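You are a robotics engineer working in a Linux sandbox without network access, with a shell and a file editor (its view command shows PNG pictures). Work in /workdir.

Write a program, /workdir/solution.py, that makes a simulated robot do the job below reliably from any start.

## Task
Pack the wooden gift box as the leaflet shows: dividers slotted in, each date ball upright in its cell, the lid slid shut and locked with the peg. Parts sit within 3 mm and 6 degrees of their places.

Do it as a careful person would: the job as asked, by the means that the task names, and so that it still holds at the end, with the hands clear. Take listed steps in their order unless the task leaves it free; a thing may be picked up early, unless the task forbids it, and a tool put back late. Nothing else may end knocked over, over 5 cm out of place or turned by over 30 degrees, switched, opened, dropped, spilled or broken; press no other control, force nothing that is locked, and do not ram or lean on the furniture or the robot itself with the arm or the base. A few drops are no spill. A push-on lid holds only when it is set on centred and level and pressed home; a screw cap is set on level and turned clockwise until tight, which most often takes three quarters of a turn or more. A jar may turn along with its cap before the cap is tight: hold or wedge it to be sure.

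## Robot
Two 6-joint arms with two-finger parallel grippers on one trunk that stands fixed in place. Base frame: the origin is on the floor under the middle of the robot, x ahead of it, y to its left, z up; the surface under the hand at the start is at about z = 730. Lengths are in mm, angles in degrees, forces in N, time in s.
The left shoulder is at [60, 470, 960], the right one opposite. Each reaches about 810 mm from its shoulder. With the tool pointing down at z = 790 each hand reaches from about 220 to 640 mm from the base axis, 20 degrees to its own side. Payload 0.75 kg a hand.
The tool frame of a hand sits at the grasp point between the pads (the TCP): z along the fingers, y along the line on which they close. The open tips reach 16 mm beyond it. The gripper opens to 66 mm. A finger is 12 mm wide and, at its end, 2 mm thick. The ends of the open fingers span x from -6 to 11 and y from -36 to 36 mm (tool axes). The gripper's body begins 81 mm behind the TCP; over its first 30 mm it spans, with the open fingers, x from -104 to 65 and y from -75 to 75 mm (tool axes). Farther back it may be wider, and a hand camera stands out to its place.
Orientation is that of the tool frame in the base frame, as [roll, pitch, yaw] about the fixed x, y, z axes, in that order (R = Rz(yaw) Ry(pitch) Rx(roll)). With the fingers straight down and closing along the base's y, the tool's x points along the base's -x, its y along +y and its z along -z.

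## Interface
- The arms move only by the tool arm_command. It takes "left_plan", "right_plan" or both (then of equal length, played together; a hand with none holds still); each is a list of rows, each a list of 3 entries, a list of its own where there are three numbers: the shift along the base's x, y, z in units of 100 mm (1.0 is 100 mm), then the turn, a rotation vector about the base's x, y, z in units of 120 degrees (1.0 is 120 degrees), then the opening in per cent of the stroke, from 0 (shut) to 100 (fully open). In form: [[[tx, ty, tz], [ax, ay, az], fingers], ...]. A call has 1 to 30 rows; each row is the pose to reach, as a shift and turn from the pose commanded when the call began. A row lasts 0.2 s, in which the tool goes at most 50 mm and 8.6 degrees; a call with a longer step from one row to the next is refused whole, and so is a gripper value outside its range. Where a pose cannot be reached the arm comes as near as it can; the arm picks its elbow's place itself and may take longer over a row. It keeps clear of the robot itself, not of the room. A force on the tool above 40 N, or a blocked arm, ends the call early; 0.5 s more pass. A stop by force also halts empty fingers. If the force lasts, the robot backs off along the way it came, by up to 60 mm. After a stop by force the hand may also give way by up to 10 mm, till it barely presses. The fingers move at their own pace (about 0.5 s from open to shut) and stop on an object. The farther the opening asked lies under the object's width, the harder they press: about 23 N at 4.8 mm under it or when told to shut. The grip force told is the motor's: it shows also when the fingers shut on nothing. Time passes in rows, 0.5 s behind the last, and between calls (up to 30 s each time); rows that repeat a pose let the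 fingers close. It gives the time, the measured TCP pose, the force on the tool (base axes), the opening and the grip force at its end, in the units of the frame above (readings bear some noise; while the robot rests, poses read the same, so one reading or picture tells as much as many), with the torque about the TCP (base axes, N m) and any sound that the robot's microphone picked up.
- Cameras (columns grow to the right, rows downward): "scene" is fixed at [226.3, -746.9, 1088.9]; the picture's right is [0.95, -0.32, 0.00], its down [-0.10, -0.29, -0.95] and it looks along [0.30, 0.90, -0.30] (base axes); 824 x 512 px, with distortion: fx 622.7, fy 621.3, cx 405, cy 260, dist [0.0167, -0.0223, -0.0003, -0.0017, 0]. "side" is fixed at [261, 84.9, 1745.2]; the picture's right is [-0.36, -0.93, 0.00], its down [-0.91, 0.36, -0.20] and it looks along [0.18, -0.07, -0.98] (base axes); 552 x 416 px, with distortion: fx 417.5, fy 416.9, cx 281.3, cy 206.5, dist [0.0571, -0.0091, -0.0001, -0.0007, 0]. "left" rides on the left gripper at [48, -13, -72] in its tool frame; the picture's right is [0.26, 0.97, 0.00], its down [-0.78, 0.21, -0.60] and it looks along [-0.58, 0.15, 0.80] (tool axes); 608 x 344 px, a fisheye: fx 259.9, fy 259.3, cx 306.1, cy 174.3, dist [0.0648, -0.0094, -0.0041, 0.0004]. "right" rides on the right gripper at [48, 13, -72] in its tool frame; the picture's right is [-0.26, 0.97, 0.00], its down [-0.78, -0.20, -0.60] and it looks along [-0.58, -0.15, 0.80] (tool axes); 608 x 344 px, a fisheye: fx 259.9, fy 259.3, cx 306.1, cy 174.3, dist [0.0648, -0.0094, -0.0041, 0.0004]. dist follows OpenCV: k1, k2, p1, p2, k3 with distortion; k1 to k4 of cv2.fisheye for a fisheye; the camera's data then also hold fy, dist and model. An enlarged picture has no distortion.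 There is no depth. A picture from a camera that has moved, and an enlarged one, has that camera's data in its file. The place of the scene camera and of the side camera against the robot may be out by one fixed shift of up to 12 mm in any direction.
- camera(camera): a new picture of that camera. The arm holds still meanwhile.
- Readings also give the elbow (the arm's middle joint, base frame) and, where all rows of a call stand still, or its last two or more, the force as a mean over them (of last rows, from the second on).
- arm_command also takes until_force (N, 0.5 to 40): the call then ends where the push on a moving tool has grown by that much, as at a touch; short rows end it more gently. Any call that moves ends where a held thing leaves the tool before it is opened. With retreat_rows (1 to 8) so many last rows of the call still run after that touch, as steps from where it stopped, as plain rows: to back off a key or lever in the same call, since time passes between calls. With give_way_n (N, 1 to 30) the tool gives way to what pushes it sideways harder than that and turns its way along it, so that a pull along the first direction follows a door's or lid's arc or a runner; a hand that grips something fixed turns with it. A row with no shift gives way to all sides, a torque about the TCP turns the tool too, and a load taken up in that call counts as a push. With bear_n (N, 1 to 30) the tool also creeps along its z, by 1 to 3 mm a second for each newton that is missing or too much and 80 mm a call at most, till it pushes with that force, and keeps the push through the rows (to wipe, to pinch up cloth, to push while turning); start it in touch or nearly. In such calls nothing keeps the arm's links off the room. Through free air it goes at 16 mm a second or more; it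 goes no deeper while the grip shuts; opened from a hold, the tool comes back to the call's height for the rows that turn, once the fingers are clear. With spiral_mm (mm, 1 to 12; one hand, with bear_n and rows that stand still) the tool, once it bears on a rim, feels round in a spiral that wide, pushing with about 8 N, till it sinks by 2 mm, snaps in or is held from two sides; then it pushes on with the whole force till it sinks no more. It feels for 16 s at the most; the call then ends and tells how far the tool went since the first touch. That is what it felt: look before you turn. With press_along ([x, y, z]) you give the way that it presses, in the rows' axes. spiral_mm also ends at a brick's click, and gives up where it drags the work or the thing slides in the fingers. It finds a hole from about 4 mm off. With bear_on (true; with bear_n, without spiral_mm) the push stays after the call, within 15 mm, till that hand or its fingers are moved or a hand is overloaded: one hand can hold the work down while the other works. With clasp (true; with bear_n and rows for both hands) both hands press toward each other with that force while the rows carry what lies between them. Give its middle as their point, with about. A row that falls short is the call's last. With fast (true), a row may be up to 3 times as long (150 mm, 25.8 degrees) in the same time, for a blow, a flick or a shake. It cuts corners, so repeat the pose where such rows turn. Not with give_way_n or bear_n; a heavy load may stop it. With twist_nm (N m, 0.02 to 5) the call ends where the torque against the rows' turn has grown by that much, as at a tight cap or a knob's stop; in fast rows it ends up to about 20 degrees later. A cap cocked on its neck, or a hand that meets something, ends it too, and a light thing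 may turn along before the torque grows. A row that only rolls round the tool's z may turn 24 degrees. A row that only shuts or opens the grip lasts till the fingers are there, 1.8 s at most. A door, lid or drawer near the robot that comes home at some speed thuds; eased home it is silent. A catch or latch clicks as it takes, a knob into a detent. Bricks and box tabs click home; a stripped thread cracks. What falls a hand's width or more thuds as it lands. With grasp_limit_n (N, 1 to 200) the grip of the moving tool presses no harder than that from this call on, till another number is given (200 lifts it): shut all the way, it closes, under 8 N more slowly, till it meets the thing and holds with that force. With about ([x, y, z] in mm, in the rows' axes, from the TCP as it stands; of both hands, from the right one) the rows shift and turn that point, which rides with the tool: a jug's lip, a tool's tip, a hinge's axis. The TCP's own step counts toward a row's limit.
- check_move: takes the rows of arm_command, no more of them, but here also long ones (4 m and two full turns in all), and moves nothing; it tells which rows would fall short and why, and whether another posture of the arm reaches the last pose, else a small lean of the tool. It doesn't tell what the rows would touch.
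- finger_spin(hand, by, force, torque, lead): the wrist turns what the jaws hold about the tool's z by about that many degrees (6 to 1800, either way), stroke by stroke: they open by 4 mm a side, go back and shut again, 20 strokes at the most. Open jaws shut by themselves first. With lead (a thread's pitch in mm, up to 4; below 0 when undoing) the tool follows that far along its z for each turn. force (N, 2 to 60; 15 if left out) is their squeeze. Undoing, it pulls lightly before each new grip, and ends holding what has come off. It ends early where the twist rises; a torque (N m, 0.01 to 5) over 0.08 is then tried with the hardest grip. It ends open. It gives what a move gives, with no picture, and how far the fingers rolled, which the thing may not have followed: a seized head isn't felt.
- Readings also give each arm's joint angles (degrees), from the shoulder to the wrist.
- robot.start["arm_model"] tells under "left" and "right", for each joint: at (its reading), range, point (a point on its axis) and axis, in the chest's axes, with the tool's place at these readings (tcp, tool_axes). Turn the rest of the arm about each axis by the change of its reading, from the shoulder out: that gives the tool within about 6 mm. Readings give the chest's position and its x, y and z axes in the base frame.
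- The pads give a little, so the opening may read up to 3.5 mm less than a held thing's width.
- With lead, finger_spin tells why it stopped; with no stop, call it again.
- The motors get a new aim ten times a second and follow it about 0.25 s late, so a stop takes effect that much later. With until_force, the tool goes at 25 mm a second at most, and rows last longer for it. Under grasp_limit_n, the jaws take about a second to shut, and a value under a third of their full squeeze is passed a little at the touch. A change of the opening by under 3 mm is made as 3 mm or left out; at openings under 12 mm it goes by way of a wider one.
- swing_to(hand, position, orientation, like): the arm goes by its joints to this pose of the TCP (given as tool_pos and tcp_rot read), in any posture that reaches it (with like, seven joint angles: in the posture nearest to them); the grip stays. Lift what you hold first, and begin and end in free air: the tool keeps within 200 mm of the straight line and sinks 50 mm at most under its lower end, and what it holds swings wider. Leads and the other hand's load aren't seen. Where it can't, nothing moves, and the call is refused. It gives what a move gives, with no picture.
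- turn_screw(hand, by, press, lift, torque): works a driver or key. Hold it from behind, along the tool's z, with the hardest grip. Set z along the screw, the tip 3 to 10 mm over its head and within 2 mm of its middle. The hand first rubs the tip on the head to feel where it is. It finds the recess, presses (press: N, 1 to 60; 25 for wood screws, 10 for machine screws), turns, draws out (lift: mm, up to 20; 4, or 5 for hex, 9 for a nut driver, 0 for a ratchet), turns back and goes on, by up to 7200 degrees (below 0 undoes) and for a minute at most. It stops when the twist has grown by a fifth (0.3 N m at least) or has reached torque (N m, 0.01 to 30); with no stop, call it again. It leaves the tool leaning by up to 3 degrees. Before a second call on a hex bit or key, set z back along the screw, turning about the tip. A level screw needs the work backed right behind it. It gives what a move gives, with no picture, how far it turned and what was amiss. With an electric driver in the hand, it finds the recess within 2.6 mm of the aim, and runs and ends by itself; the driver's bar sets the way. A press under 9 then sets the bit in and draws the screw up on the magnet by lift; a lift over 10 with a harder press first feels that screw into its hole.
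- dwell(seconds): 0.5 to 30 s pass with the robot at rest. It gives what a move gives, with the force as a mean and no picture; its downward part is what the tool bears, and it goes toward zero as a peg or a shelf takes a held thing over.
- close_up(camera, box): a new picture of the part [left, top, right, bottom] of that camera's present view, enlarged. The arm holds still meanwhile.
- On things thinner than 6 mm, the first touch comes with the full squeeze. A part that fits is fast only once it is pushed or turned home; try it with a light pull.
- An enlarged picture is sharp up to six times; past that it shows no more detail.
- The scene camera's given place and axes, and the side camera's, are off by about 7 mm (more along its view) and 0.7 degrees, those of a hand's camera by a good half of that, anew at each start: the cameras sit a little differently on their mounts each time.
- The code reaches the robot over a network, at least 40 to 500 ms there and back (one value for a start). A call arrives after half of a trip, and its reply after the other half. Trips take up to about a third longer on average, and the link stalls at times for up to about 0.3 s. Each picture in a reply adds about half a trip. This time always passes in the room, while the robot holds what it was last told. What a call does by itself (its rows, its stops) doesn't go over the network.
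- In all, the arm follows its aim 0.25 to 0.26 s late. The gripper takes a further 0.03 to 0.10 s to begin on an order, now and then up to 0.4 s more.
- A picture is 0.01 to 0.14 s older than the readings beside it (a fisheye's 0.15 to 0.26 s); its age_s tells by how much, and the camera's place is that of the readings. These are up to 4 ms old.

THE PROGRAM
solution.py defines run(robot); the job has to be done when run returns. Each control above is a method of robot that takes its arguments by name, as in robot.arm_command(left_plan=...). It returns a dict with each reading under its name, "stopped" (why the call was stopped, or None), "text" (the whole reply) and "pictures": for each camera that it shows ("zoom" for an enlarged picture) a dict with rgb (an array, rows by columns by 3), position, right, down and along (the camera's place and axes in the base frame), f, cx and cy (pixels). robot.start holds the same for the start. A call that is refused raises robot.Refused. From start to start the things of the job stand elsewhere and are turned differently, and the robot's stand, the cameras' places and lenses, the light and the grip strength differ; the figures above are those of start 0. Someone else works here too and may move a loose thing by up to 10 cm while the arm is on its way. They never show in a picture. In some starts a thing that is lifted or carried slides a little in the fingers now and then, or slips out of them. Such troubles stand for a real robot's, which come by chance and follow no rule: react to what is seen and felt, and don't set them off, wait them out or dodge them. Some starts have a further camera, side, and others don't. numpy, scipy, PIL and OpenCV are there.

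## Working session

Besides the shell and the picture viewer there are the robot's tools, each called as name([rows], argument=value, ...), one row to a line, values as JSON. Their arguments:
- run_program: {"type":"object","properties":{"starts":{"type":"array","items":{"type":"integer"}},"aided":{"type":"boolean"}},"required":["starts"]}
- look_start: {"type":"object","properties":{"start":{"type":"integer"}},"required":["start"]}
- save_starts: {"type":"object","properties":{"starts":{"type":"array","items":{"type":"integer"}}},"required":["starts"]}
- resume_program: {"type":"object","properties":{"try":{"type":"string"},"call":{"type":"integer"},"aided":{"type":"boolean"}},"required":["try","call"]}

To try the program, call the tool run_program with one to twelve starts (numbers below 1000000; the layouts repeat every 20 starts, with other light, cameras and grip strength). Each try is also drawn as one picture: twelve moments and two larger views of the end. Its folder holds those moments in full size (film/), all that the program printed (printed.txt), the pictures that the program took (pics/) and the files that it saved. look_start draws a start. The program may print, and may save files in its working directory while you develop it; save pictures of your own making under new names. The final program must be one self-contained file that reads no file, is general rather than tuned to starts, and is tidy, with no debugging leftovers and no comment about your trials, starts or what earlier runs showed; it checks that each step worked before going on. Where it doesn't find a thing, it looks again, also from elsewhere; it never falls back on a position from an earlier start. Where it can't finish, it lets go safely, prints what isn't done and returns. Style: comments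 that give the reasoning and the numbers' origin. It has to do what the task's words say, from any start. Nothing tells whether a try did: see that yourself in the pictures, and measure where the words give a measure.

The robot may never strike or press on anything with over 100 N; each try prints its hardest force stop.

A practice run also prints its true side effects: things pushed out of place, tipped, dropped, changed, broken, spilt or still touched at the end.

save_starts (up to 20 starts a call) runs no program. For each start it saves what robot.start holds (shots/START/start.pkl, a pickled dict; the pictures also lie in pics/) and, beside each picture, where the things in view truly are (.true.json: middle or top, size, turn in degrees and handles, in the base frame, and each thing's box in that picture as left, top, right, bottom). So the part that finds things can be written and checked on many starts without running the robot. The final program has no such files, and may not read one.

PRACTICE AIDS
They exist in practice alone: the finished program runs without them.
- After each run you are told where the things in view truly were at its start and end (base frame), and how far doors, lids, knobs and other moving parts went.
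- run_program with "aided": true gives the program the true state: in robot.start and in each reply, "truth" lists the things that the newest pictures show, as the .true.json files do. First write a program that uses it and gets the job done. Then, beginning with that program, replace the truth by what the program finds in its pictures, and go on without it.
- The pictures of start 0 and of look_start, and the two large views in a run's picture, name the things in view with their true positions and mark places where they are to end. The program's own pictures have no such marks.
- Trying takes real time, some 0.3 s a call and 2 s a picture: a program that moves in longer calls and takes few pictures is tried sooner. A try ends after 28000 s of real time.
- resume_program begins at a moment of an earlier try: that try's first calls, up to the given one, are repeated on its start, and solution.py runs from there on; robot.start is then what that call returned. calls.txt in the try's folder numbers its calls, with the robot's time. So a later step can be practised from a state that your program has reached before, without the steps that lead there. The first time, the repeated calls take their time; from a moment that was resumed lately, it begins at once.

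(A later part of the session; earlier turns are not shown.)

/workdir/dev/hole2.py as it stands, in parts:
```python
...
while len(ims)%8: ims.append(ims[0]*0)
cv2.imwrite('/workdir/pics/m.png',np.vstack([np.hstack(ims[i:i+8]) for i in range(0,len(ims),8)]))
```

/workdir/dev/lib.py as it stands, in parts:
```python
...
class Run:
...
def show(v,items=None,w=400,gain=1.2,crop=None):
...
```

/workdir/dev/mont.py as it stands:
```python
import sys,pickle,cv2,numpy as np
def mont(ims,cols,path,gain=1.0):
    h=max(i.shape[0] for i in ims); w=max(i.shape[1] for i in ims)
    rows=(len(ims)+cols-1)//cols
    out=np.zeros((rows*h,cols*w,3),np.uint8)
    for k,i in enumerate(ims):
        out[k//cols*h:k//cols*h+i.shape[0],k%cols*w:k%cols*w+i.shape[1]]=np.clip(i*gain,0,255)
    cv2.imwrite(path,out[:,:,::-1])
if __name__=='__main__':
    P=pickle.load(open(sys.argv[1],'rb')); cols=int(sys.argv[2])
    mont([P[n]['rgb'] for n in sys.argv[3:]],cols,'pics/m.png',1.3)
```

run_program(starts=[126,127,128,129,130,131,132,133], aided=true)

```text
start 126: the program ran to its end; ended at 942 s after 601 calls; force stops 0; side effects: none; picture: runs/058_start126/film.png
truly, at the start (base frame, mm): wooden gift box middle [495.0, 45.0, 757.0], turned -104.0 degrees; long divider middle [408.0, 321.0, 752.0], turned -93.0 degrees; short divider middle [344.0, 325.0, 752.0], turned -93.0 degrees; long divider middle [440.0, 319.0, 752.0], turned -93.0 degrees; short divider middle [376.0, 323.0, 752.0], turned -93.0 degrees; coconut date ball middle [455.0, -156.0, 756.0], turned -88.0 degrees; coconut date ball middle [458.0, -226.0, 756.0], turned -88.0 degrees; coconut date ball middle [461.0, -296.0, 756.0], turned -88.0 degrees; pistachio date ball middle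 [530.0, -153.0, 756.0], turned -88.0 degrees; pistachio date ball middle [533.0, -223.0, 756.0], turned -88.0 degrees; pistachio date ball middle [536.0, -293.0, 756.0], turned -88.0 degrees; cocoa date ball middle [605.0, -151.0, 756.0], turned -88.0 degrees; cocoa date ball middle [608.0, -221.0, 756.0], turned -88.0 degrees; cocoa date ball middle [610.0, -291.0, 756.0], turned -88.0 degrees; sliding window lid middle [558.0, 312.0, 757.0], turned -93.0 degrees; brass peg middle [396.0, -314.0, 760.0], turned -88.0 degrees
truly, at the end (base frame, mm): wooden gift box middle [380.0, 38.0, 757.0], turned -88.0 degrees; long divider middle [406.0, 37.0, 748.0], turned -88.0 degrees; short divider middle [381.0, 6.0, 748.0], turned 2.0 degrees; long divider middle [354.0, 35.0, 748.0], turned -88.0 degrees; short divider middle [379.0, 66.0, 748.0], turned 2.0 degrees; coconut date ball middle [330.0, -25.0, 752.0], turned -86.0 degrees; coconut date ball middle [381.0, 36.0, 752.0], turned -119.0 degrees; coconut date ball middle [430.0, 98.0, 752.0], turned -101.0 degrees; pistachio date ball middle [433.0, 38.0, 752.0], turned -131.0 degrees; pistachio date ball middle [382.0, -25.0, 752.0], turned -24.0 degrees; pistachio date ball middle [324.0, 92.0, 752.0], turned -98.0 degrees; cocoa date ball middle [377.0, 95.0, 752.0], turned -67.0 degrees; cocoa date ball middle [328.0, 33.0, 752.0], turned -107.0 degrees; cocoa date ball middle [435.0, -22.0, 752.0], turned -104.0 degrees; sliding window lid middle [380.0, 41.0, 783.0], turned -88.0 degrees; brass peg middle [324.0, 132.0, 784.0], turned -87.0 degrees

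start 127: the program ran to its end; ended at 1025 s after 636 calls; force stops 0; side effects: none; picture: runs/058_start127/film.png
truly, at the start (base frame, mm): wooden gift box middle [497.0, 41.0, 757.0], turned -97.0 degrees; long divider middle [408.0, 309.0, 752.0], turned -96.0 degrees; short divider middle [344.0, 316.0, 752.0], turned -96.0 degrees; long divider middle [439.0, 306.0, 752.0], turned -96.0 degrees; short divider middle [376.0, 313.0, 752.0], turned -96.0 degrees; coconut date ball middle [438.0, -137.0, 756.0], turned -90.0 degrees; coconut date ball middle [437.0, -207.0, 756.0], turned -90.0 degrees; coconut date ball middle [437.0, -277.0, 756.0], turned -90.0 degrees; pistachio date ball middle [513.0, -138.0, 756.0], turned -90.0 degrees; pistachio date ball middle [512.0, -208.0, 756.0], turned -90.0 degrees; pistachio date ball middle [512.0, -278.0, 756.0], turned -90.0 degrees; cocoa date ball middle [588.0, -139.0, 756.0], turned -90.0 degrees; cocoa date ball middle [587.0, -209.0, 756.0], turned -90.0 degrees; cocoa date ball middle [587.0, -279.0, 756.0], turned -90.0 degrees; sliding window lid middle [558.0, 294.0, 757.0], turned -96.0 degrees; brass peg middle [371.0, -292.0, 760.0], turned -90.0 degrees
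truly, at the end (base frame, mm): wooden gift box middle [376.0, 14.0, 757.0], turned -89.0 degrees; long divider middle [402.0, 12.0, 748.0], turned -89.0 degrees; short divider middle [376.0, -18.0, 748.0], turned 1.0 degrees; long divider middle [350.0, 11.0, 748.0], turned -89.0 degrees; short divider middle [376.0, 41.0, 748.0], turned 1.0 degrees; coconut date ball middle [324.0, -48.0, 752.0], turned -92.0 degrees; coconut date ball middle [376.0, 12.0, 752.0], turned -125.0 degrees; coconut date ball middle [428.0, 72.0, 752.0], turned -86.0 degrees; pistachio date ball middle [429.0, 12.0, 752.0], turned -135.0 degrees; pistachio date ball middle [377.0, -47.0, 752.0], turned -30.0 degrees; pistachio date ball middle [321.0, 69.0, 752.0], turned -105.0 degrees; cocoa date ball middle [375.0, 71.0, 752.0], turned -82.0 degrees; cocoa date ball middle [322.0, 11.0, 752.0], turned -112.0 degrees; cocoa date ball middle [430.0, -46.0, 752.0], turned -150.0 degrees; sliding window lid middle [375.0, 17.0, 783.0], turned -89.0 degrees; brass peg middle [321.0, 108.0, 784.0], turned -97.0 degrees

start 128: the program ran to its end; ended at 935 s after 583 calls; force stops 0; side effects: none; picture: runs/058_start128/film.png
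truly, at the start (base frame, mm): wooden gift box middle [532.0, 29.0, 757.0], turned -95.0 degrees; long divider middle [410.0, 294.0, 752.0], turned -96.0 degrees; short divider middle [347.0, 301.0, 752.0], turned -96.0 degrees; long divider middle [442.0, 291.0, 752.0], turned -96.0 degrees; short divider middle [378.0, 298.0, 752.0], turned -96.0 degrees; coconut date ball middle [418.0, -158.0, 756.0], turned -86.0 degrees; coconut date ball middle [424.0, -228.0, 756.0], turned -86.0 degrees; coconut date ball middle [429.0, -298.0, 756.0], turned -86.0 degrees; pistachio date ball middle [493.0, -152.0, 756.0], turned -86.0 degrees; pistachio date ball middle [499.0, -222.0, 756.0], turned -86.0 degrees; pistachio date ball middle [504.0, -292.0, 756.0], turned -86.0 degrees; cocoa date ball middle [568.0, -146.0, 756.0], turned -86.0 degrees; cocoa date ball middle [573.0, -216.0, 756.0], turned -86.0 degrees; cocoa date ball middle [579.0, -286.0, 756.0], turned -86.0 degrees; sliding window lid middle [561.0, 279.0, 757.0], turned -96.0 degrees; brass peg middle [366.0, -318.0, 760.0], turned -86.0 degrees
truly, at the end (base frame, mm): wooden gift box middle [376.0, 28.0, 757.0], turned -88.0 degrees; long divider middle [403.0, 26.0, 748.0], turned -88.0 degrees; short divider middle [377.0, -4.0, 748.0], turned 2.0 degrees; long divider middle [349.0, 25.0, 748.0], turned -88.0 degrees; short divider middle [375.0, 55.0, 748.0], turned 2.0 degrees; coconut date ball middle [325.0, -36.0, 752.0], turned -85.0 degrees; coconut date ball middle [376.0, 27.0, 752.0], turned -118.0 degrees; coconut date ball middle [428.0, 86.0, 752.0], turned -100.0 degrees; pistachio date ball middle [430.0, 27.0, 752.0], turned -131.0 degrees; pistachio date ball middle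 [378.0, -34.0, 752.0], turned -24.0 degrees; pistachio date ball middle [320.0, 83.0, 752.0], turned -86.0 degrees; cocoa date ball middle [375.0, 85.0, 752.0], turned -76.0 degrees; cocoa date ball middle [322.0, 24.0, 752.0], turned -110.0 degrees; cocoa date ball middle [431.0, -33.0, 752.0], turned -144.0 degrees; sliding window lid middle [376.0, 31.0, 783.0], turned -88.0 degrees; brass peg middle [320.0, 122.0, 784.0], turned -80.0 degrees

start 129: the program ran to its end; ended at 960 s after 691 calls; force stops 0; side effects: none; picture: runs/058_start129/film.png
truly, at the start (base frame, mm): wooden gift box middle [474.0, 68.0, 757.0], turned -94.0 degrees; long divider middle [402.0, 326.0, 752.0], turned -93.0 degrees; short divider middle [338.0, 329.0, 752.0], turned -93.0 degrees; long divider middle [434.0, 324.0, 752.0], turned -93.0 degrees; short divider middle [370.0, 327.0, 752.0], turned -93.0 degrees; coconut date ball middle [438.0, -146.0, 756.0], turned -88.0 degrees; coconut date ball middle [440.0, -216.0, 756.0], turned -88.0 degrees; coconut date ball middle [442.0, -286.0, 756.0], turned -88.0 degrees; pistachio date ball middle [513.0, -144.0, 756.0], turned -88.0 degrees; pistachio date ball middle [515.0, -214.0, 756.0], turned -88.0 degrees; pistachio date ball middle [517.0, -284.0, 756.0], turned -88.0 degrees; cocoa date ball middle [588.0, -142.0, 756.0], turned -88.0 degrees; cocoa date ball middle [590.0, -212.0, 756.0], turned -88.0 degrees; cocoa date ball middle [592.0, -282.0, 756.0], turned -88.0 degrees; sliding window lid middle [552.0, 318.0, 757.0], turned -93.0 degrees; brass peg middle [377.0, -303.0, 760.0], turned -88.0 degrees
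truly, at the end (base frame, mm): wooden gift box middle [380.0, 19.0, 757.0], turned -87.0 degrees; long divider middle [406.0, 18.0, 748.0], turned -87.0 degrees; short divider middle [378.0, 46.0, 748.0], turned 3.0 degrees; long divider middle [354.0, 15.0, 748.0], turned -87.0 degrees; short divider middle [382.0, -13.0, 748.0], turned 3.0 degrees; coconut date ball middle [331.0, -44.0, 752.0], turned -87.0 degrees; coconut date ball middle [380.0, 16.0, 752.0], turned -119.0 degrees; coconut date ball middle [429.0, 80.0, 752.0], turned -102.0 degrees; pistachio date ball middle [433.0, 18.0, 752.0], turned -122.0 degrees; pistachio date ball middle [383.0, -42.0, 752.0], turned -21.0 degrees; pistachio date ball middle [323.0, 71.0, 752.0], turned -103.0 degrees; cocoa date ball middle [377.0, 75.0, 752.0], turned -87.0 degrees; cocoa date ball middle [327.0, 13.0, 752.0], turned -110.0 degrees; cocoa date ball middle [436.0, -39.0, 752.0], turned -144.0 degrees; sliding window lid middle [379.0, 22.0, 783.0], turned -86.0 degrees; brass peg middle [321.0, 111.0, 784.0], turned -98.0 degrees

start 130: the program ran to its end; ended at 606 s after 347 calls; force stops 0; side effects: none; picture: runs/058_start130/film.png
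truly, at the start (base frame, mm): wooden gift box middle [537.0, 31.0, 757.0], turned -93.0 degrees; long divider middle [408.0, 307.0, 752.0], turned -89.0 degrees; short divider middle [344.0, 306.0, 752.0], turned -89.0 degrees; long divider middle [440.0, 307.0, 752.0], turned -89.0 degrees; short divider middle [376.0, 306.0, 752.0], turned -89.0 degrees; coconut date ball middle [450.0, -134.0, 756.0], turned -92.0 degrees; coconut date ball middle [448.0, -204.0, 756.0], turned -92.0 degrees; coconut date ball middle [446.0, -274.0, 756.0], turned -92.0 degrees; pistachio date ball middle [525.0, -136.0, 756.0], turned -92.0 degrees; pistachio date ball middle [523.0, -206.0, 756.0], turned -92.0 degrees; pistachio date ball middle [521.0, -276.0, 756.0], turned -92.0 degrees; cocoa date ball middle [600.0, -138.0, 756.0], turned -92.0 degrees; cocoa date ball middle [598.0, -208.0, 756.0], turned -92.0 degrees; cocoa date ball middle [596.0, -278.0, 756.0], turned -92.0 degrees; sliding window lid middle [559.0, 309.0, 757.0], turned -89.0 degrees; brass peg middle [380.0, -287.0, 760.0], turned -92.0 degrees
truly, at the end (base frame, mm): wooden gift box middle [377.0, 37.0, 757.0], turned -89.0 degrees; long divider middle [351.0, 34.0, 748.0], turned -89.0 degrees; short divider middle [377.0, 64.0, 748.0], turned 1.0 degrees; long divider middle [404.0, 35.0, 748.0], turned -89.0 degrees; short divider middle [378.0, 5.0, 748.0], turned 1.0 degrees; coconut date ball middle [450.0, -134.0, 756.0], turned -92.0 degrees; coconut date ball middle [448.0, -204.0, 756.0], turned -92.0 degrees; coconut date ball middle [437.0, 98.0, 752.0], turned -125.0 degrees; pistachio date ball middle [525.0, -136.0, 756.0], turned -92.0 degrees; pistachio date ball middle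 [523.0, -206.0, 756.0], turned -92.0 degrees; pistachio date ball middle [521.0, -276.0, 756.0], turned -92.0 degrees; cocoa date ball middle [600.0, -138.0, 756.0], turned -92.0 degrees; cocoa date ball middle [598.0, -208.0, 756.0], turned -92.0 degrees; cocoa date ball middle [596.0, -278.0, 756.0], turned -92.0 degrees; sliding window lid middle [558.0, 309.0, 757.0], turned -89.0 degrees; brass peg middle [380.0, -287.0, 760.0], turned -92.0 degrees
Trouble with a coconut ball: the fingers didn't get the coconut ball.
Trouble with a coconut ball: the fingers didn't get the coconut ball.
Trouble with a coconut ball: the right arm was stopped: the coconut ball has slipped out.
Trouble with a coconut ball: the fingers didn't get the coconut ball.
Trouble with a coconut ball: the fingers didn't get the coconut ball.
Not done from 7 a coconut ball

start 131: the program ran to its end; ended at 1142 s after 595 calls; force stops 0; side effects: none; picture: runs/058_start131/film.png
truly, at the start (base frame, mm): wooden gift box middle [479.0, 31.0, 757.0], turned -81.0 degrees; long divider middle [410.0, 318.0, 752.0], turned -92.0 degrees; short divider middle [346.0, 320.0, 752.0], turned -92.0 degrees; long divider middle [442.0, 317.0, 752.0], turned -92.0 degrees; short divider middle [378.0, 319.0, 752.0], turned -92.0 degrees; coconut date ball middle [449.0, -156.0, 756.0], turned -90.0 degrees; coconut date ball middle [449.0, -226.0, 756.0], turned -90.0 degrees; coconut date ball middle [449.0, -296.0, 756.0], turned -90.0 degrees; pistachio date ball middle [524.0, -156.0, 756.0], turned -90.0 degrees; pistachio date ball middle [524.0, -226.0, 756.0], turned -90.0 degrees; pistachio date ball middle [524.0, -296.0, 756.0], turned -90.0 degrees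; cocoa date ball middle [599.0, -156.0, 756.0], turned -90.0 degrees; cocoa date ball middle [599.0, -226.0, 756.0], turned -90.0 degrees; cocoa date ball middle [599.0, -296.0, 756.0], turned -90.0 degrees; sliding window lid middle [561.0, 314.0, 757.0], turned -92.0 degrees; brass peg middle [384.0, -311.0, 760.0], turned -90.0 degrees
truly, at the end (base frame, mm): wooden gift box middle [374.0, 34.0, 757.0], turned -88.0 degrees; long divider middle [401.0, 32.0, 748.0], turned -88.0 degrees; short divider middle [376.0, 2.0, 748.0], turned 2.0 degrees; long divider middle [348.0, 30.0, 748.0], turned -88.0 degrees; short divider middle [374.0, 61.0, 748.0], turned 2.0 degrees; coconut date ball middle [323.0, -30.0, 752.0], turned -87.0 degrees; coconut date ball middle [376.0, 31.0, 752.0], turned -120.0 degrees; coconut date ball middle [425.0, 94.0, 752.0], turned -103.0 degrees; pistachio date ball middle [427.0, 34.0, 752.0], turned -133.0 degrees; pistachio date ball middle [377.0, -27.0, 752.0], turned -26.0 degrees; pistachio date ball middle [319.0, 87.0, 752.0], turned -88.0 degrees; cocoa date ball middle [372.0, 91.0, 752.0], turned -80.0 degrees; cocoa date ball middle [322.0, 31.0, 752.0], turned -111.0 degrees; cocoa date ball middle [430.0, -25.0, 752.0], turned -145.0 degrees; sliding window lid middle [374.0, 36.0, 783.0], turned -88.0 degrees; brass peg middle [317.0, 127.0, 784.0], turned -92.0 degrees
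Trouble with fetching the box: the box isn't seen where it should be.

start 132: the program ran to its end; ended at 1142 s after 646 calls; force stops 1, the hardest at 40 N; side effects: none; picture: runs/058_start132/film.png
truly, at the start (base frame, mm): wooden gift box middle [530.0, 31.0, 757.0], turned -92.0 degrees; long divider middle [411.0, 268.0, 752.0], turned -89.0 degrees; short divider middle [347.0, 267.0, 752.0], turned -89.0 degrees; long divider middle [443.0, 269.0, 752.0], turned -89.0 degrees; short divider middle [379.0, 268.0, 752.0], turned -89.0 degrees; coconut date ball middle [450.0, -142.0, 756.0], turned -93.0 degrees; coconut date ball middle [447.0, -212.0, 756.0], turned -93.0 degrees; coconut date ball middle [444.0, -282.0, 756.0], turned -93.0 degrees; pistachio date ball middle [525.0, -146.0, 756.0], turned -93.0 degrees; pistachio date ball middle [522.0, -215.0, 756.0], turned -93.0 degrees; pistachio date ball middle [519.0, -285.0, 756.0], turned -93.0 degrees; cocoa date ball middle [600.0, -149.0, 756.0], turned -93.0 degrees; cocoa date ball middle [597.0, -219.0, 756.0], turned -93.0 degrees; cocoa date ball middle [594.0, -289.0, 756.0], turned -93.0 degrees; sliding window lid middle [562.0, 271.0, 757.0], turned -89.0 degrees; brass peg middle [378.0, -294.0, 760.0], turned -93.0 degrees
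truly, at the end (base frame, mm): wooden gift box middle [378.0, 21.0, 757.0], turned -89.0 degrees; long divider middle [405.0, 19.0, 748.0], turned -89.0 degrees; short divider middle [379.0, -12.0, 748.0], turned 2.0 degrees; long divider middle [351.0, 18.0, 748.0], turned -88.0 degrees; short divider middle [377.0, 47.0, 748.0], turned 1.0 degrees; coconut date ball middle [327.0, -42.0, 752.0], turned -93.0 degrees; coconut date ball middle [379.0, 19.0, 752.0], turned -125.0 degrees; coconut date ball middle [429.0, 80.0, 752.0], turned -108.0 degrees; pistachio date ball middle [431.0, 20.0, 752.0], turned -127.0 degrees; pistachio date ball middle [380.0, -41.0, 752.0], turned -30.0 degrees; pistachio date ball middle [324.0, 76.0, 752.0], turned -104.0 degrees; cocoa date ball middle [376.0, 77.0, 752.0], turned -92.0 degrees; cocoa date ball middle [325.0, 17.0, 752.0], turned -116.0 degrees; cocoa date ball middle [432.0, -39.0, 752.0], turned -145.0 degrees; sliding window lid middle [378.0, 24.0, 783.0], turned -88.0 degrees; brass peg middle [322.0, 114.0, 784.0], turned -100.0 degrees
Trouble with a coconut ball: the right arm was stopped: stopped in row 1 (right hand): the force on the tool passed its limit at 40 N (the readings are from after the stop); the commanded pose is now the measured one.

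start 133: the program ran to its end; ended at 1177 s after 652 calls; force stops 0; side effects: none; picture: runs/058_start133/film.png
truly, at the start (base frame, mm): wooden gift box middle [519.0, 34.0, 757.0], turned -99.0 degrees; long divider middle [408.0, 298.0, 752.0], turned -92.0 degrees; short divider middle [344.0, 300.0, 752.0], turned -92.0 degrees; long divider middle [440.0, 297.0, 752.0], turned -92.0 degrees; short divider middle [376.0, 299.0, 752.0], turned -92.0 degrees; coconut date ball middle [447.0, -157.0, 756.0], turned -86.0 degrees; coconut date ball middle [452.0, -227.0, 756.0], turned -86.0 degrees; coconut date ball middle [458.0, -297.0, 756.0], turned -86.0 degrees; pistachio date ball middle [522.0, -152.0, 756.0], turned -86.0 degrees; pistachio date ball middle [527.0, -221.0, 756.0], turned -86.0 degrees; pistachio date ball middle [533.0, -291.0, 756.0], turned -86.0 degrees; cocoa date ball middle [596.0, -146.0, 756.0], turned -86.0 degrees; cocoa date ball middle [602.0, -216.0, 756.0], turned -86.0 degrees; cocoa date ball middle [607.0, -285.0, 756.0], turned -86.0 degrees; sliding window lid middle [559.0, 295.0, 757.0], turned -92.0 degrees; brass peg middle [394.0, -317.0, 760.0], turned -86.0 degrees
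truly, at the end (base frame, mm): wooden gift box middle [377.0, 24.0, 757.0], turned -90.0 degrees; long divider middle [351.0, 21.0, 748.0], turned -90.0 degrees; short divider middle [377.0, 51.0, 748.0], turned 0.0 degrees; long divider middle [403.0, 21.0, 748.0], turned -90.0 degrees; short divider middle [377.0, -9.0, 748.0], turned 0.0 degrees; coconut date ball middle [325.0, -38.0, 752.0], turned -86.0 degrees; coconut date ball middle [377.0, 21.0, 752.0], turned -117.0 degrees; coconut date ball middle [430.0, 80.0, 752.0], turned -81.0 degrees; pistachio date ball middle [429.0, 20.0, 752.0], turned -121.0 degrees; pistachio date ball middle [377.0, -38.0, 752.0], turned -24.0 degrees; pistachio date ball middle [325.0, 79.0, 752.0], turned -86.0 degrees; cocoa date ball middle [377.0, 80.0, 752.0], turned -88.0 degrees; cocoa date ball middle [430.0, -38.0, 752.0], turned -151.0 degrees; cocoa date ball middle [324.0, 22.0, 752.0], turned -106.0 degrees; sliding window lid middle [377.0, 27.0, 783.0], turned -90.0 degrees; brass peg middle [324.0, 120.0, 784.0], turned -85.0 degrees
```

```bash
cd /workdir && for s in 126 127 128 129 131 132 133; do echo == $s; grep -E "TIP|see_peg<" runs/058_start$s/log.txt | sed "s/('truth', array(//; s/lean/l/" | cut -c1-100; done
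```

```text
== 126
579 TIP [ 1.  -0.1 20.9] l [ 0.1 -0.7  0.2] [ 1.5, -0.6, 21. ]), 2)
582 TIP [-2.8 -2.   5.3] l [-0.5  2.2  0. ] [-1.5, -0.5,  5. ]), 3)
585 TIP [-2.2  1.6  6. ] l [-1.4  2.2  0.2] [-1.4,  2.5,  5. ]), 3)
588 TIP [-0.2  0.7  6.3] l [-1.4  2.7  0.2] [0.5, 1.4, 5. ]), 3)
591 TIP [ 0.  -0.6 -5. ] l [-1.5  2.5  0.2] [ 1.5,  0.4, -5. ]), 3)
594 TIP [ 0.2 -0.6 -9. ] l [-1.1  2.   0.1] [ 2.5,  0.3, -9. ]), 3)
598 #466 see_peg<lock peg 0.89 57 [-0.  -0.   0.2 -0.2 -0.  -0. ] @ [322.4 127.2 760. ]
598 #467 see_peg<lock peg 0.12 10 [-0.   0.1 -2.9 -0.1 -0.1  0. ] @ [322.3 127.2 768.9]
== 127
620 TIP [ 2.7  0.1 21.6] l [-0.6  0.2 -0.1] [ 3.3, -0.5, 22. ]), 2)
623 TIP [ 0.2 -0.6  6.5] l [0.5 0.5 0.1] [ 0.3, -0.5,  6. ]), 1)
626 TIP [-0.4 -1.2 -3.4] l [ 0.4  0.2 -0. ] [-0.7, -0.5, -4. ]), 1)
629 TIP [-0.3 -0.3 -7.4] l [ 0.9  0.2 -0.2] [-0.7,  0.5, -8. ]), 1)
633 #492 see_peg<lock peg 1.00 64 [ 0.1 -0.2  0.4  0.   0.1  0. ] @ [319.8 114.3 762.3]
633 #493 see_peg<lock peg 0.13 11 [-0.   0.  -2.4 -0.   0.1  0. ] @ [319.8 114.5 771.4]
== 128
555 TIP [ 0.6 -1.5 18.6] l [-0.9  1.  -0.1] [-0.1, -1.6, 20. ]), 2)
558 TIP [-0.9 -2.   7.1] l [ 0.4 -0.4 -0.1] [-1.1, -2.5,  7. ]), 1)
561 TIP [1.2 2.6 8.1] l [ 1.   0.  -0.1] [-0.1,  1.4,  9. ]), 0)
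564 TIP [-0.1 -1.   1.5] l [-0.1 -0.  -0.2] [-1.1, -2.5,  2. ]), 1)
567 TIP [-0.8  0.5  3.9] l [ 1.4 -1.1 -0.2] [-1.1, -0.5,  4. ]), 0)
570 TIP [-0.6  0.6  4.4] l [ 1.5 -0.6 -0. ] [-1.1, -0.5,  4. ]), 0)
573 TIP [-0.4 -0.7 -0.7] l [ 1.5 -0.8 -0.1] [-1.1, -1.5, -1. ]), 0)
576 TIP [-0.7 -1.8 -7.9] l [-0.4 -0.5 -0.1] [-1.1, -0.5, -9. ]), 0)
580 #450 see_peg<lock peg 0.96 54 [ 0.3 -0.1 -1.3 -0.1  0.3 -0. ] @ [317.8 116.1 761.1]
580 #451 see_peg<lock peg 0.02 2 [ 0.3 -0.  -0.   0.   0.2  0. ] @ [317.8 116.3 774.3]
== 129
672 TIP [-0.7  0.4 21.1] l [ 0.4  1.4 -0.1] [ 0.1,  0.4, 21. ]), 2)
675 TIP [-0.6 -1.2  3.8] l [-2.   0.3 -0.1] [ 0. , -0.6,  4. ]), 2)
678 TIP [-0.3 -0.3  4.5] l [-2.6  0.2 -0.1] [0.1, 1.4, 4. ]), 1)
681 TIP [-0.2 -0.6 -5.4] l [-2.3  0.4 -0.2] [ 0.1,  1.4, -5. ]), 1)
684 TIP [-0.1 -1.3 -9.9] l [-1.9  0.2 -0.2] [ 0. , -0.6, -9. ]), 1)
688 #563 see_peg<lock peg 0.92 59 [ 0.2 -0.1  0.  -0.   0.2 -0. ] @ [317.6 111.6 760.7]
688 #564 see_peg<lock peg 0.10 8 [ 0.2  0.1 -3.7 -0.1  0.2 -0. ] @ [317.6 111.8 769. ]
== 131
576 TIP [-0.9 -0.2 19.3] l [-1.7  0.3  0.2] [-1.5,  0.5, 20. ]), 2)
579 TIP [-1.1 -1.7  3.3] l [-2.3  0.8  0.3] [-1.6, -1.5,  4. ]), 1)
582 TIP [-0.3  0.8  5.2] l [-1.4  0.4  0.2] [-0.5,  1.4,  6. ]), 0)
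585 TIP [ 1.   1.2 -1.7] l [-1.9  0.4 -0.1] [ 0.5,  1.4, -1. ]), 0)
588 TIP [ 1.   0.4 -7.4] l [-1.3  0.9  0. ] [ 0.5,  0.4, -6. ]), 0)
592 #440 see_peg<lock peg 0.95 55 [ 0.6 -0.1 -1.3 -0.2  0.6 -0. ] @ [320.5 119.9 761.9]
592 #441 see_peg<lock peg 0.01 1 [ 0.3  0.  -0.  -0.   0.1 -0. ] @ [320.2 120.  775.3]
== 132
624 TIP [-0.8 -2.7 17.7] l [-2.  -0.1  0.2] [-2.1, -2.5, 17. ]), 2)
627 TIP [-2.4 -3.3  3.7] l [-1.8  2.2  0.2] [-2.1, -2.5,  4. ]), 2)
630 TIP [ 1.1  2.3 12.4] l [ 0.6  1.1 -0. ] [ 0.9,  1.4, 11. ]), 2)
633 TIP [ 0.1 -0.8  3.2] l [-0.4  1.6 -0. ] [-0.1, -1.6,  4. ]), 2)
636 TIP [0.6 0.1 0.3] l [ 0.8  1.6 -0.1] [1.5, 1.4, 0. ]), 2)
639 TIP [ 0.7  0.6 -6.7] l [ 0.9  1.6 -0.1] [-0.1,  0.4, -7. ]), 2)
643 #463 see_peg<lock peg 0.92 59 [ 0.1 -0.1  0.4 -0.1  0.1 -0. ] @ [319.3 115.6 761.4]
643 #464 see_peg<lock peg 0.13 11 [ 0.1  0.  -2.7 -0.1  0.1  0. ] @ [319.3 115.7 770.3]
== 133
630 TIP [-0.3 -1.5 20.8] l [0.1 0.6 0.2] [ 0.3, -0.5, 21. ]), 2)
633 TIP [ 0.9 -2.1  6.9] l [-0.5  0.2 -0.2] [ 2.3, -0.5,  6. ]), 2)
636 TIP [ 1.3 -0.6  7.5] l [-0.4  0.3 -0.3] [2.3, 0.5, 7. ]), 2)
639 TIP [ 0.3 -0.3  7.5] l [-0.5  0.3 -0.3] [1.3, 1.5, 7. ]), 2)
642 TIP [ 0.4 -0.  -5. ] l [-0.4  0.6 -0.4] [ 1.3,  0.5, -5. ]), 2)
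645 TIP [  0.3   0.2 -11.3] l [-1.   0.5 -0.4] [  1.3,   0.5, -11. ]), 2)
649 #503 see_peg<lock peg 0.92 59 [-0.1 -0.1  0.3 -0.1 -0.1  0. ] @ [318.  121.9 761.4]
649 #504 see_peg<lock peg 0.16 13 [-0.1  0.  -3.8 -0.1 -0.1 -0. ] @ [318.  122.  769.3]
```

```bash
cd /workdir && awk '/STEP 7 /{f=1} f' runs/058_start130/log.txt | sed -E "s/TRUTHS.*(\('coconut[^)]*\)), (\('coconut[^)]*\)), (\('coconut[^)]*\)).*/TRUTHS \1 \2 \3/" | grep -vE "see_cells|find<search|find_round" | cut -c1-170 | head -90
```

```text
206 STEP 7 a coconut ball t=358
207   move r follow__<move [ 450. -215.  895.] by 230.7 miss [-0.9 -1.7 -1.3] F [-7.4 -5.  -2.5]
209   move r follow__<move [ 464.3 -317.5  825. ] by 123.0 miss [1.1 2.1 0.2] F [-1.9  0.1 -0.6]
210 #204 see_ball<find coconut_ball 0.72 59 [ 1.6 -1.   6.9  0.  -0.  -0. ] @ [ 441.2 -280.5  746.9]
211   move r follow__<move [ 425.7 -238.   831.9] by 87.3 miss [-1.4  0.7 -3.9] F [-2.1 -0.8 -3.9]
212 #205 see_ball<find coconut_ball 0.79 72 [-1.9  1.5 -0.9  0.   0.   0. ] @ [ 439.3 -279.   746. ]
212 #206 see_ball<find coconut_ball 0.79 72 [ 0. -0. -0.  0.  0.  0.] @ [ 439.4 -279.   746. ]
213   move r follow__<move [ 439.3 -281.7  818.4] by 47.9 miss [-1.1 -1.5 -1.9] F [-4.4 -0.9 -1.8]
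214 #207 take<lift_ball coconut_ball 0.79 63 [ 7.8 -4.6 -5.5  0.   0.   0. ] @ [ 448.1 -281.1  740.5]
215   move r follow__<move [ 448.1 -283.8  767.8] by 49.7 miss [ 1.3  0.5 -0.3] F [ 2.9 -0.2 -0.5]
216   move r follow__<settle [ 448.1 -283.8  767.7] by 1.4 miss [ 0.1  0.1 -0. ] F [ 0.   0.5 -0.8]
217 #208 take<lift_ball coconut_ball 0.70 51 [ 1.6 -0.  -0.7 -0.  -0.  -0. ] @ [ 449.7 -280.7  739.8]
218 grip right 0 -> 0.0 20.4
219 grip right 52 -> 52.1 0.0
219 PRINT Trouble with a coconut ball: the fingers didn't get the coconut ball.
220 TRUTHS ('coconut date ball', [450.0, -134.0, 756.0], -92.0, 0) ('coconut date ball', [448.0, -204.0, 756.0], -92.0, 0) ('coconut date ball', [454.0, -264.0, 756.0], -
221 grip left 66.0 -> 66.0 0.1
222 grip right 60.1 -> 60.1 0.0
223   move r follow__<move [ 448.1 -284.6  865. ] by 97.1 miss [-0.1 -0.9 -1.1] F [ 4.8  0.2 -1.9]
226   move l follow__<move [400. 138. 910.] by 207.4 miss [-0.6  1.1  0.8] F [ 0.8 -0.9  0.1]
228 grip left 66.0 -> 66.0 0.0
229 grip right 66.0 -> 66.0 0.1
232   move r follow__<move [ 450. -215.  895.] by 44.3 miss [ 0.2  0.6 -0.2] F [6.7 4.5 1.1]
234   move r follow__<move [ 473.2 -307.3  824.9] by 118.5 miss [-0.9 -1.  -0.9] F [-3.7 -1.8 -0.3]
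235 #215 see_ball<find coconut_ball 0.76 59 [ 0.8 -1.4  6.7  0.   0.   0. ] @ [ 448.9 -271.   746.7]
236   move r follow__<move [ 432.9 -228.7  831.7] by 89.2 miss [-2.2 -0.1 -4.9] F [ 2.7  2.2 -4.6]
237 #216 see_ball<find coconut_ball 0.88 72 [-1.9  1.7 -0.2 -0.   0.   0. ] @ [ 447.  -269.3  746.5]
237 #217 see_ball<find coconut_ball 0.88 72 [-0. -0.  0. -0.  0.  0.] @ [ 447.  -269.3  746.5]
238   move r follow__<move [ 447.  -272.   818.8] by 46.9 miss [-0.7 -0.9 -0.1] F [-2.7 -1.  -0.4]
239 #218 take<lift_ball coconut_ball 0.85 68 [ 7.6 -4.8 -5.6  0.   0.   0. ] @ [ 455.6 -271.6  740.8]
240   move r follow__<move [ 455.6 -274.3  768.2] by 51.4 miss [ 1.6 -0.6  0.9] F [ 1.3 -0.2 -1. ]
241   move r follow__<settle [ 455.7 -274.3  768.6] by 1.8 miss [ 0.6 -1.   0.1] F [-1.7 -0.4 -1.5]
242   move r follow__<settle [ 455.6 -274.3  768.7] by 1.2 miss [ 0.5 -0.3 -0.2] F [ 0.1  0.7 -1.9]
243 #219 take<lift_ball coconut_ball 0.62 49 [ 1.7 -0.2 -1.3  0.   0.  -0. ] @ [ 457.4 -271.3  739.6]
244 grip right 0 -> 0.0 0.0
245 grip right 52 -> 52.1 0.0
245 PRINT Trouble with a coconut ball: the fingers didn't get the coconut ball.
246 TRUTHS ('coconut date ball', [450.0, -134.0, 756.0], -92.0, 0) ('coconut date ball', [448.0, -204.0, 756.0], -92.0, 0) ('coconut date ball', [462.0, -254.0, 756.0], -
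247 grip left 66.0 -> 66.0 0.0
248 grip right 60.1 -> 60.1 0.1
249   move r follow__<move [ 456.6 -274.7  865. ] by 96.1 miss [-1.2 -0.2 -1.7] F [ 3.3  0.7 -2. ]
252   move l follow__<move [400. 138. 910.] by 205.9 miss [-0.5 -0.8  0.1] F [-0.7 -0.3  0.2]
254 grip left 66.0 -> 66.0 0.1
255 grip right 66.0 -> 66.0 0.0
258   move r follow__<move [ 450. -215.  895.] by 44.2 miss [-0.6  0.1  0.8] F [-1.7 -1.5 -0.5]
260   move r follow__<move [ 482.  -296.6  824.9] by 113.0 miss [-0.6 -0.5 -0.7] F [ 0.3 -0.4 -1.3]
261 #226 see_ball<find coconut_ball 0.77 61 [ 0.7 -1.6  6.4 -0.  -0.   0. ] @ [ 457.2 -260.8  746.2]
262   move r follow__<move [ 440.6 -218.7  831.2] by 88.7 miss [-2.3 -0.7 -3. ] F [ 0.2  0.8 -2.2]
263 #227 see_ball<find coconut_ball 0.88 73 [-2.   1.7  0.6  0.   0.  -0. ] @ [ 455.2 -259.1  746.8]
263 #228 see_ball<find coconut_ball 0.88 73 [-0.  0.  0.  0.  0. -0.] @ [ 455.2 -259.1  746.8]
264   move r follow__<move [ 455.2 -261.8  819.1] by 46.5 miss [-0.2 -0.   0.9] F [-4.7 -1.5  0.4]
265 #229 take<lift_ball coconut_ball 0.78 62 [ 7.5 -5.  -5.9  0.   0.  -0. ] @ [ 463.9 -261.5  740.9]
266   move r follow__<move [ 463.9 -264.3  768.2] by 52.6 miss [ 1.3 -0.2 -0.1] F [-5.5 -1.1 -0.8]
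267   move r follow__<settle [ 463.9 -264.3  768.1] by 1.3 miss [ 1.4 -0.2  0.1] F [ 2.   0.8 -0.5]
268   move r follow__<settle [ 463.9 -264.3  768.1] by 1.4 miss [ 0.1 -0.8 -0.4] F [-3.3 -1.8 -0.4]
269 #230 take<lift_ball coconut_ball 0.64 48 [ 1.7 -0.3 -1.1 -0.  -0.  -0. ] @ [ 465.6 -261.3  739.8]
270 grip right 0 -> 29.1 4.5
271   move r follow__<move [ 464.1 -264.8  826.1] by 58.0 miss [ 0.1  0.3 -1.3] F [ 5.7  0.9 -3.1]
272 #231 lift_ball<take_ball coconut_ball 0.81 43 [ 3.  -0.8 -0.2  0.   0.   0. ] @ [ 468.6 -260.8  796.2]
273   move r follow__<move [422.9  90.8 825.5] by 357.7 miss [-1.6 -1.3 -3. ] F [ -9.  -13.4  -0.3]
274   move r follow__<move [423.   90.8 803.5] by 19.1 miss [-1.7 -0.6 -3.3] F [ 6.9  9.9 -0.5]
275 #232 add_ball<attempt box 0.76 557 [-0.5 -2.5 -0.5 -0.2  0.4  0.2] @ [375.8  30.4 729.5]
275 #233 add_ball<attempt coconut_ball 0.82 41 [-0.2 -0.1  0.1  0.   0.   0. ] @ [426.4  92.  771.9]
276 STOP arm_command stopped in row 7 (right hand): the held thing left the tool; the commanded pose is now the measured one
276 PRINT Trouble with a coconut ball: the right arm was stopped: the coconut ball has slipped out.
277 TRUTHS ('coconut date ball', [450.0, -134.0, 756.0], -92.0, 0) ('coconut date ball', [448.0, -204.0, 756.0], -92.0, 0) ('coconut date ball', [430.0, 104.0, 752.0], -1
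278 grip left 66.0 -> 66.0 0.0
279 grip right 22.3 -> 22.0 0.1
280   move r follow__<move [421.   88.2 865. ] by 89.7 miss [-0.8 -0.8 -7.6] F [10.6 15.9 -1.9]
283   move l follow__<move [400. 138. 910.] by 206.1 miss [-0.5  0.3  0.4] F [-3.6  2.8 -2.4]
285 grip left 66.0 -> 66.0 0.1
286 grip right 30.0 -> 30.1 0.0
289   move r follow__<move [ 440. -260.  900.] by 11.4 miss [ 2.  -1.2  4. ] F [-0.6 -0.6 -2.3]
290   move l follow__<move [374.6 117.4 855.1] by 236.7 miss [-0.3 -0.4  0.7] F [ 0.  -0.3 -0.4]
292   move l follow__<move [375.3  58.5 855. ] by 58.5 miss [ 0.9 -0.  -0.3] F [ 3.7 -2.3  1.3]
294   move l follow__<move [375.5  -0.6 854.9] by 59.1 miss [0.9 1.2 0. ] F [-2.   2.2  1.4]
296   move l follow__<move [420. 350. 920.] by 358.1 miss [ 0.7 -0.1  1. ] F [ 2.4 -0.2 -0.3]
297   move r follow__<move [427.3  92.9 836.5] by 360.8 miss [-1.7  0.4  3.4] F [ -8.7 -12.4  -0.2]
298   move r follow__<move [427.5  93.  790.5] by 49.5 miss [-0.6 -1.2 -2.4] F [3.  4.4 0.4]
299 #256 grip_in_cell<take_stray box 0.65 536 [ 0.7 -3.4 -0.8 -0.3  0.3  0.1] @ [376.   30.3 729.2]
299 #257 grip_in_cell<take_stray box 0.65 536 [ 0.7 -3.4 -0.8 -0.3  0.3  0.1] @ [376.   30.3 729.2]
300   move r follow__<move [428.7  90.1 781.2] by 7.4 miss [ 1.4 -0.7 -1.1] F [ 5.   7.9 -1.8]
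301   move r follow__<settle [428.8  90.2 780.1] by 1.5 miss [-1.  -0.1 -0.2] F [ 1.4  2.1 -0.2]
302   move r follow__<settle [428.8  90.2 780.2] by 1.0 miss [-0.3  0.6  0.5] F [1.7 2.9 1.1]
303   move r follow__<settle [428.8  90.2 780.5] by 0.7 miss [-0.3  0.7  0.3] F [-1.5 -0.9  0.8]
304   move r follow__<settle [428.8  90.2 780.5] by 0.8 miss [0.2 0.7 0.4] F [-4.6 -5.8  0.5]
305   move r follow__<move [428.7  90.  765.2] by 15.7 miss [1.5 3.1 8. ] F [5.4 7.  2.5]
306 grip right 0 -> 25.4 3.7
307 grip right 39 -> 39.4 0.1
307 PRINT Trouble with a coconut ball: the fingers didn't get the coconut ball.
```

```bash
cd /workdir && head -40 runs/058_start130/log.txt | cut -c1-150; grep -H "fingers\|CAL" runs/058_start*/log.txt | grep -v PRINT | cut -c10-170
```

```text
0 STEP 0 finding the box t=0
3 #0 calibrate_eye<calibrate fingers 0.80 93 [-3.5 -4.3 -1.5  0.2 -0.1 -0.2] @ [443.4 110.4 943. ]
4 #1 calibrate_eye<calibrate fingers 0.12 14 [ 1.5 -1.   1.8 -0.   0.   0. ] @ [ 417.7 -301.7  896.8]
5   move r follow__<move [ 419.2 -300.7  858.6] by 40.0 miss [1.2 0.4 0.3] F [ 2.2 -0.2 -3.2]
6 #2 calibrate_eye<calibrate fingers 0.21 24 [-0.2 -0.4  0.  -0.1  0.   0. ] @ [ 420.6 -300.7  858.9]
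7   move l follow__<move [420. 105. 930.] by 25.0 miss [ 0.1  0.6 -1.5] F [-3.7  3.4 -3.3]
8 #3 find_box<find box 0.90 665 [-5.4 -5.  -0.8  1.6 -0.5 -4.3] @ [538.3  32.3 729.2]
9   move l follow__<move [425.3  83.  900. ] by 34.3 miss [-0.3  0.5  1.2] F [-3.1  4.2 -1. ]
10 #4 go_round<calibrate box 0.96 640 [ 0.2  0.4 -0.5  0.1 -0.   0.1] @ [535.5  23.4 729.5]
11   move l follow__<move [466.8  55.2 860. ] by 65.2 miss [-1.6  0.4 -1.8] F [-9.3  8.  -3.3]
12 #5 go_round<calibrate box 0.83 510 [0.7 0.5 0.6 0.1 0.  0.2] @ [537.5  25.7 730.6]
13   move l follow__<move [518.2 176.3 880. ] by 133.5 miss [ 0.4  0.9 -2.8] F [-0.6  0.1 -1.8]
14 #6 go_round<calibrate box 0.87 596 [ 1.3 -0.9  0.5 -0.4  0.2 -0.3] @ [539.5  25.4 730.5]
15   move l follow__<move [420. 350. 920.] by 203.3 miss [ 2.8 -1.3  3.2] F [ 2.3 -0.3 -2. ]
16   move r follow__<move [ 428.7 -103.8  900. ] by 201.0 miss [-1.3 -0.  -0.6] F [-2.7 -2.4 -3. ]
17 #7 find_box<find box 0.90 589 [ 8.  -5.9 -3.  -1.9 -0.6 -3.8] @ [537.5   9.4 727. ]
18   move r follow__<move [404.4 -28.2 860. ] by 82.9 miss [-0.6 -0.1 -1. ] F [-1.6 -1.7 -2. ]
19 #8 go_round<calibrate box 0.80 504 [-6.7  7.1 -0.3  0.8 -0.2  0.3] @ [528.2  29.3 729.7]
20   move r follow__<move [ 503.7 -119.6  860. ] by 128.0 miss [ 1.7 -1.6  1. ] F [8.  5.7 0.2]
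21 #9 go_round<calibrate box 0.78 547 [ 8.9 -1.3 -0.6 -0.3  0.8  0.5] @ [542.5  18.5 729.4]
22   move r follow__<move [ 440. -260.  900.] by 159.6 miss [ 0.  -2.2  0.8] F [ 3.8  1.5 -0.2]
22 CAL [ 0.4  0.3 -0.5  1.4 -0.6  1.1] [-0.8  0.3 -0.9  2.6  0.2 -2.3]
22 STEP 1 fetching the box t=45
23   move l follow__<move [448.3  23.1 830.3] by 335.5 miss [-0.9  0.5 -2.8] F [ 8.4 -9.5  0.3]
24 #10 drag_box<fetch_box box 0.69 641 [-0.4  0.1 -0.5  0.2 -0.1  0. ] @ [534.3  20.9 729.5]
24 #11 drag_box<fetch_box box 0.69 641 [-0.4  0.2 -0.5  0.2 -0.1  0. ] @ [534.3  20.9 729.5]
25   move l follow__<move [447.7  23.  784.6] by 42.9 miss [ 0.3  0.8 -0.8] F [ 2.1 -2.7 -0.3]
26 grip left 0 -> 8.7 26.4
27   move l follow__<move [286.5  26.1 783.8] by 161.4 miss [ 4.7  2.6 -1.3] F [0.5 1.6 0.5]
28 grip left 26 -> 25.7 0.1
29   move l follow__<move [287.6  25.9 842.6] by 60.0 miss [-0.6  1.1 -1.3] F [ 0.6 -0.3 -1.8]
30   move l follow__<move [378. 158. 890.] by 166.7 miss [0.1 0.1 2.2] F [-0.1  0.2  0.1]
31 #12 drag_box<fetch_box box 0.67 1133 [-0.3  3.2 -0.2 -0.3  0.   0.6] @ [377.7  31.2 729.8]
31 #13 drag_box<fetch_box box 0.67 1132 [-0.3  3.3 -0.2 -0.3  0.   0.6] @ [377.7  31.3 729.8]
31 STEP 2 a long divider t=67
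32   move r follow__<move [ 229.8 -159.6  870.9] by 235.9 miss [0.4 0.6 4.1] F [-0.5 -0.3  0. ]
33   move l follow__<move [370. 330. 910.] by 173.0 miss [ 0.2 -1.8  2.4] F [-1.   0.5 -0.5]
34 #14 fit_divider<find_dividers short_divider 0.85 215 [ 0.  -1.5  0.1  0.7  0.   0.1] @ [409.7 305.2 740.1]
34 #15 fit_divider<find_dividers long_divider 0.96 273 [ 0.3  0.   0.   0.  -0.  -0. ] @ [409.7 300.5 740.1]
34 #16 fit_divider<find_dividers short_divider 0.74 204 [ 0.  -2.5  0.1  0.6 -0.   0.1] @ [441.7 301.2 740.1]
start126/log.txt:3 #0 calibrate_eye<calibrate fingers 0.85 99 [-2.3  2.   3.2  0.1  0.  -0. ] @ [442.1 117.8 939.2]
start126/log.txt:4 #1 calibrate_eye<calibrate fingers 0.66 76 [ 3.2 -2.2 -2.  -0.   0.  -0.1] @ [ 416.1 -302.1  900.6]
start126/log.txt:20 CAL [-1.4 -0.4  0.3  5.6 -0.5  4.2] [-1.  -0.5  0.4  1.4  2.6 -1.4]
start127/log.txt:3 #0 calibrate_eye<calibrate fingers 0.94 109 [-6.8 -0.2  6.7 -0.2 -0.1  0.2] @ [446.  116.5 934.4]
start127/log.txt:4 #1 calibrate_eye<calibrate fingers 0.79 92 [ 2.5  1.6 -5.2  0.2  0.  -0.5] @ [ 416.9 -299.8  903.3]
start127/log.txt:20 CAL [-0.4  0.   0.1 -0.4  0.8 -1.5] [-0.5 -0.3  0.1  3.2 -0.8  5.3]
start128/log.txt:3 #0 calibrate_eye<calibrate fingers 0.75 87 [-5.5 -4.7 -5.   0.1 -0.2 -0.1] @ [448.5 111.4 946.5]
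start128/log.txt:4 #1 calibrate_eye<calibrate fingers 0.91 105 [-3.9 -3.3  4.8 -0.1 -0.  -0.1] @ [ 423.  -302.8  894.1]
start128/log.txt:20 CAL [-0.1  0.2 -0.3  0.5  0.5  2. ] [ 0.2  0.  -0.  -0.4  0.4 -1. ]
start129/log.txt:3 #0 calibrate_eye<calibrate fingers 0.72 83 [ 8.3  0.  -1.5  0.1  0.1  0.2] @ [431.6 113.3 945.5]
start129/log.txt:4 #1 calibrate_eye<calibrate fingers 0.62 72 [ 1.4 -0.8 -6.6  0.2 -0.  -0.6] @ [ 417.3 -300.7  905.4]
start129/log.txt:6 #2 calibrate_eye<calibrate fingers 0.66 77 [ 1.4 -0.8 -6.8  0.1  0.  -0.6] @ [ 417.6 -300.4  867. ]
start129/log.txt:22 CAL [ 0.4  0.3 -0.2 -1.3  0.8 -0.5] [-0.  -0.4  0.4  0.4 -0.3 -1. ]
start130/log.txt:3 #0 calibrate_eye<calibrate fingers 0.80 93 [-3.5 -4.3 -1.5  0.2 -0.1 -0.2] @ [443.4 110.4 943. ]
start130/log.txt:4 #1 calibrate_eye<calibrate fingers 0.12 14 [ 1.5 -1.   1.8 -0.   0.   0. ] @ [ 417.7 -301.7  896.8]
start130/log.txt:6 #2 calibrate_eye<calibrate fingers 0.21 24 [-0.2 -0.4  0.  -0.1  0.   0. ] @ [ 420.6 -300.7  858.9]
start130/log.txt:22 CAL [ 0.4  0.3 -0.5  1.4 -0.6  1.1] [-0.8  0.3 -0.9  2.6  0.2 -2.3]
start131/log.txt:3 #0 calibrate_eye<calibrate fingers 0.78 90 [-0.3 -0.7 -0.8 -0.1 -0.1  0.1] @ [442.2 114.7 942.9]
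start131/log.txt:4 #1 calibrate_eye<calibrate fingers 0.76 88 [ 0.2 -1.1 -3.1 -0.3 -0.   0.1] @ [ 419.  -301.1  901.6]
start131/log.txt:20 CAL [ 0.2  0.1 -0.2  1.2 -1.6 -2. ] [ 0.5  0.4 -0.2 -3.4  0.5  1.3]
start132/log.txt:3 #0 calibrate_eye<calibrate fingers 0.83 96 [-1.5 -1.6 -1.3  0.1  0.   0.2] @ [441.7 112.2 943.3]
start132/log.txt:4 #1 calibrate_eye<calibrate fingers 0.80 93 [ 2.5 -0.7  1.5 -0.2 -0.  -0.1] @ [ 416.5 -301.5  897.2]
start132/log.txt:20 CAL [-0.6 -0.1  0.4  0.8  0.4 -2.3] [-0.4 -0.2  0.1  2.  -0.3 -1.3]
start133/log.txt:3 #0 calibrate_eye<calibrate fingers 0.84 98 [-0.5 -1.1  4.8 -0.1  0.   0.4] @ [437.9 110.7 937.1]
start133/log.txt:4 #1 calibrate_eye<calibrate fingers 0.84 98 [-3.8  0.4  1.6 -0.2 -0.   0.1] @ [ 422.9 -300.2  896.3]
start133/log.txt:20 CAL [-1.6 -0.1  0.3  2.9  2.4  2.4] [ 0.1 -0.3  0.4  1.4 -0.6  1.1]
```

```bash
cd /workdir/dev && python3 - <<'EOF'
from lib import *
R=Run('058_start130'); ims=[]
for k in (1,204,205,207,208,230,231,233):
    v=R[k]; im=show(v,w=400,gain=1.3); cv2.putText(im,str(k),(5,20),0,.6,(255,255,255),2); ims.append(im[:400])
cv2.imwrite('/workdir/pics/m.png',np.vstack([np.hstack(ims[i:i+4]) for i in range(0,len(ims),4)])[:,:,::-1])
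EOF
```

```text
(no output)
```

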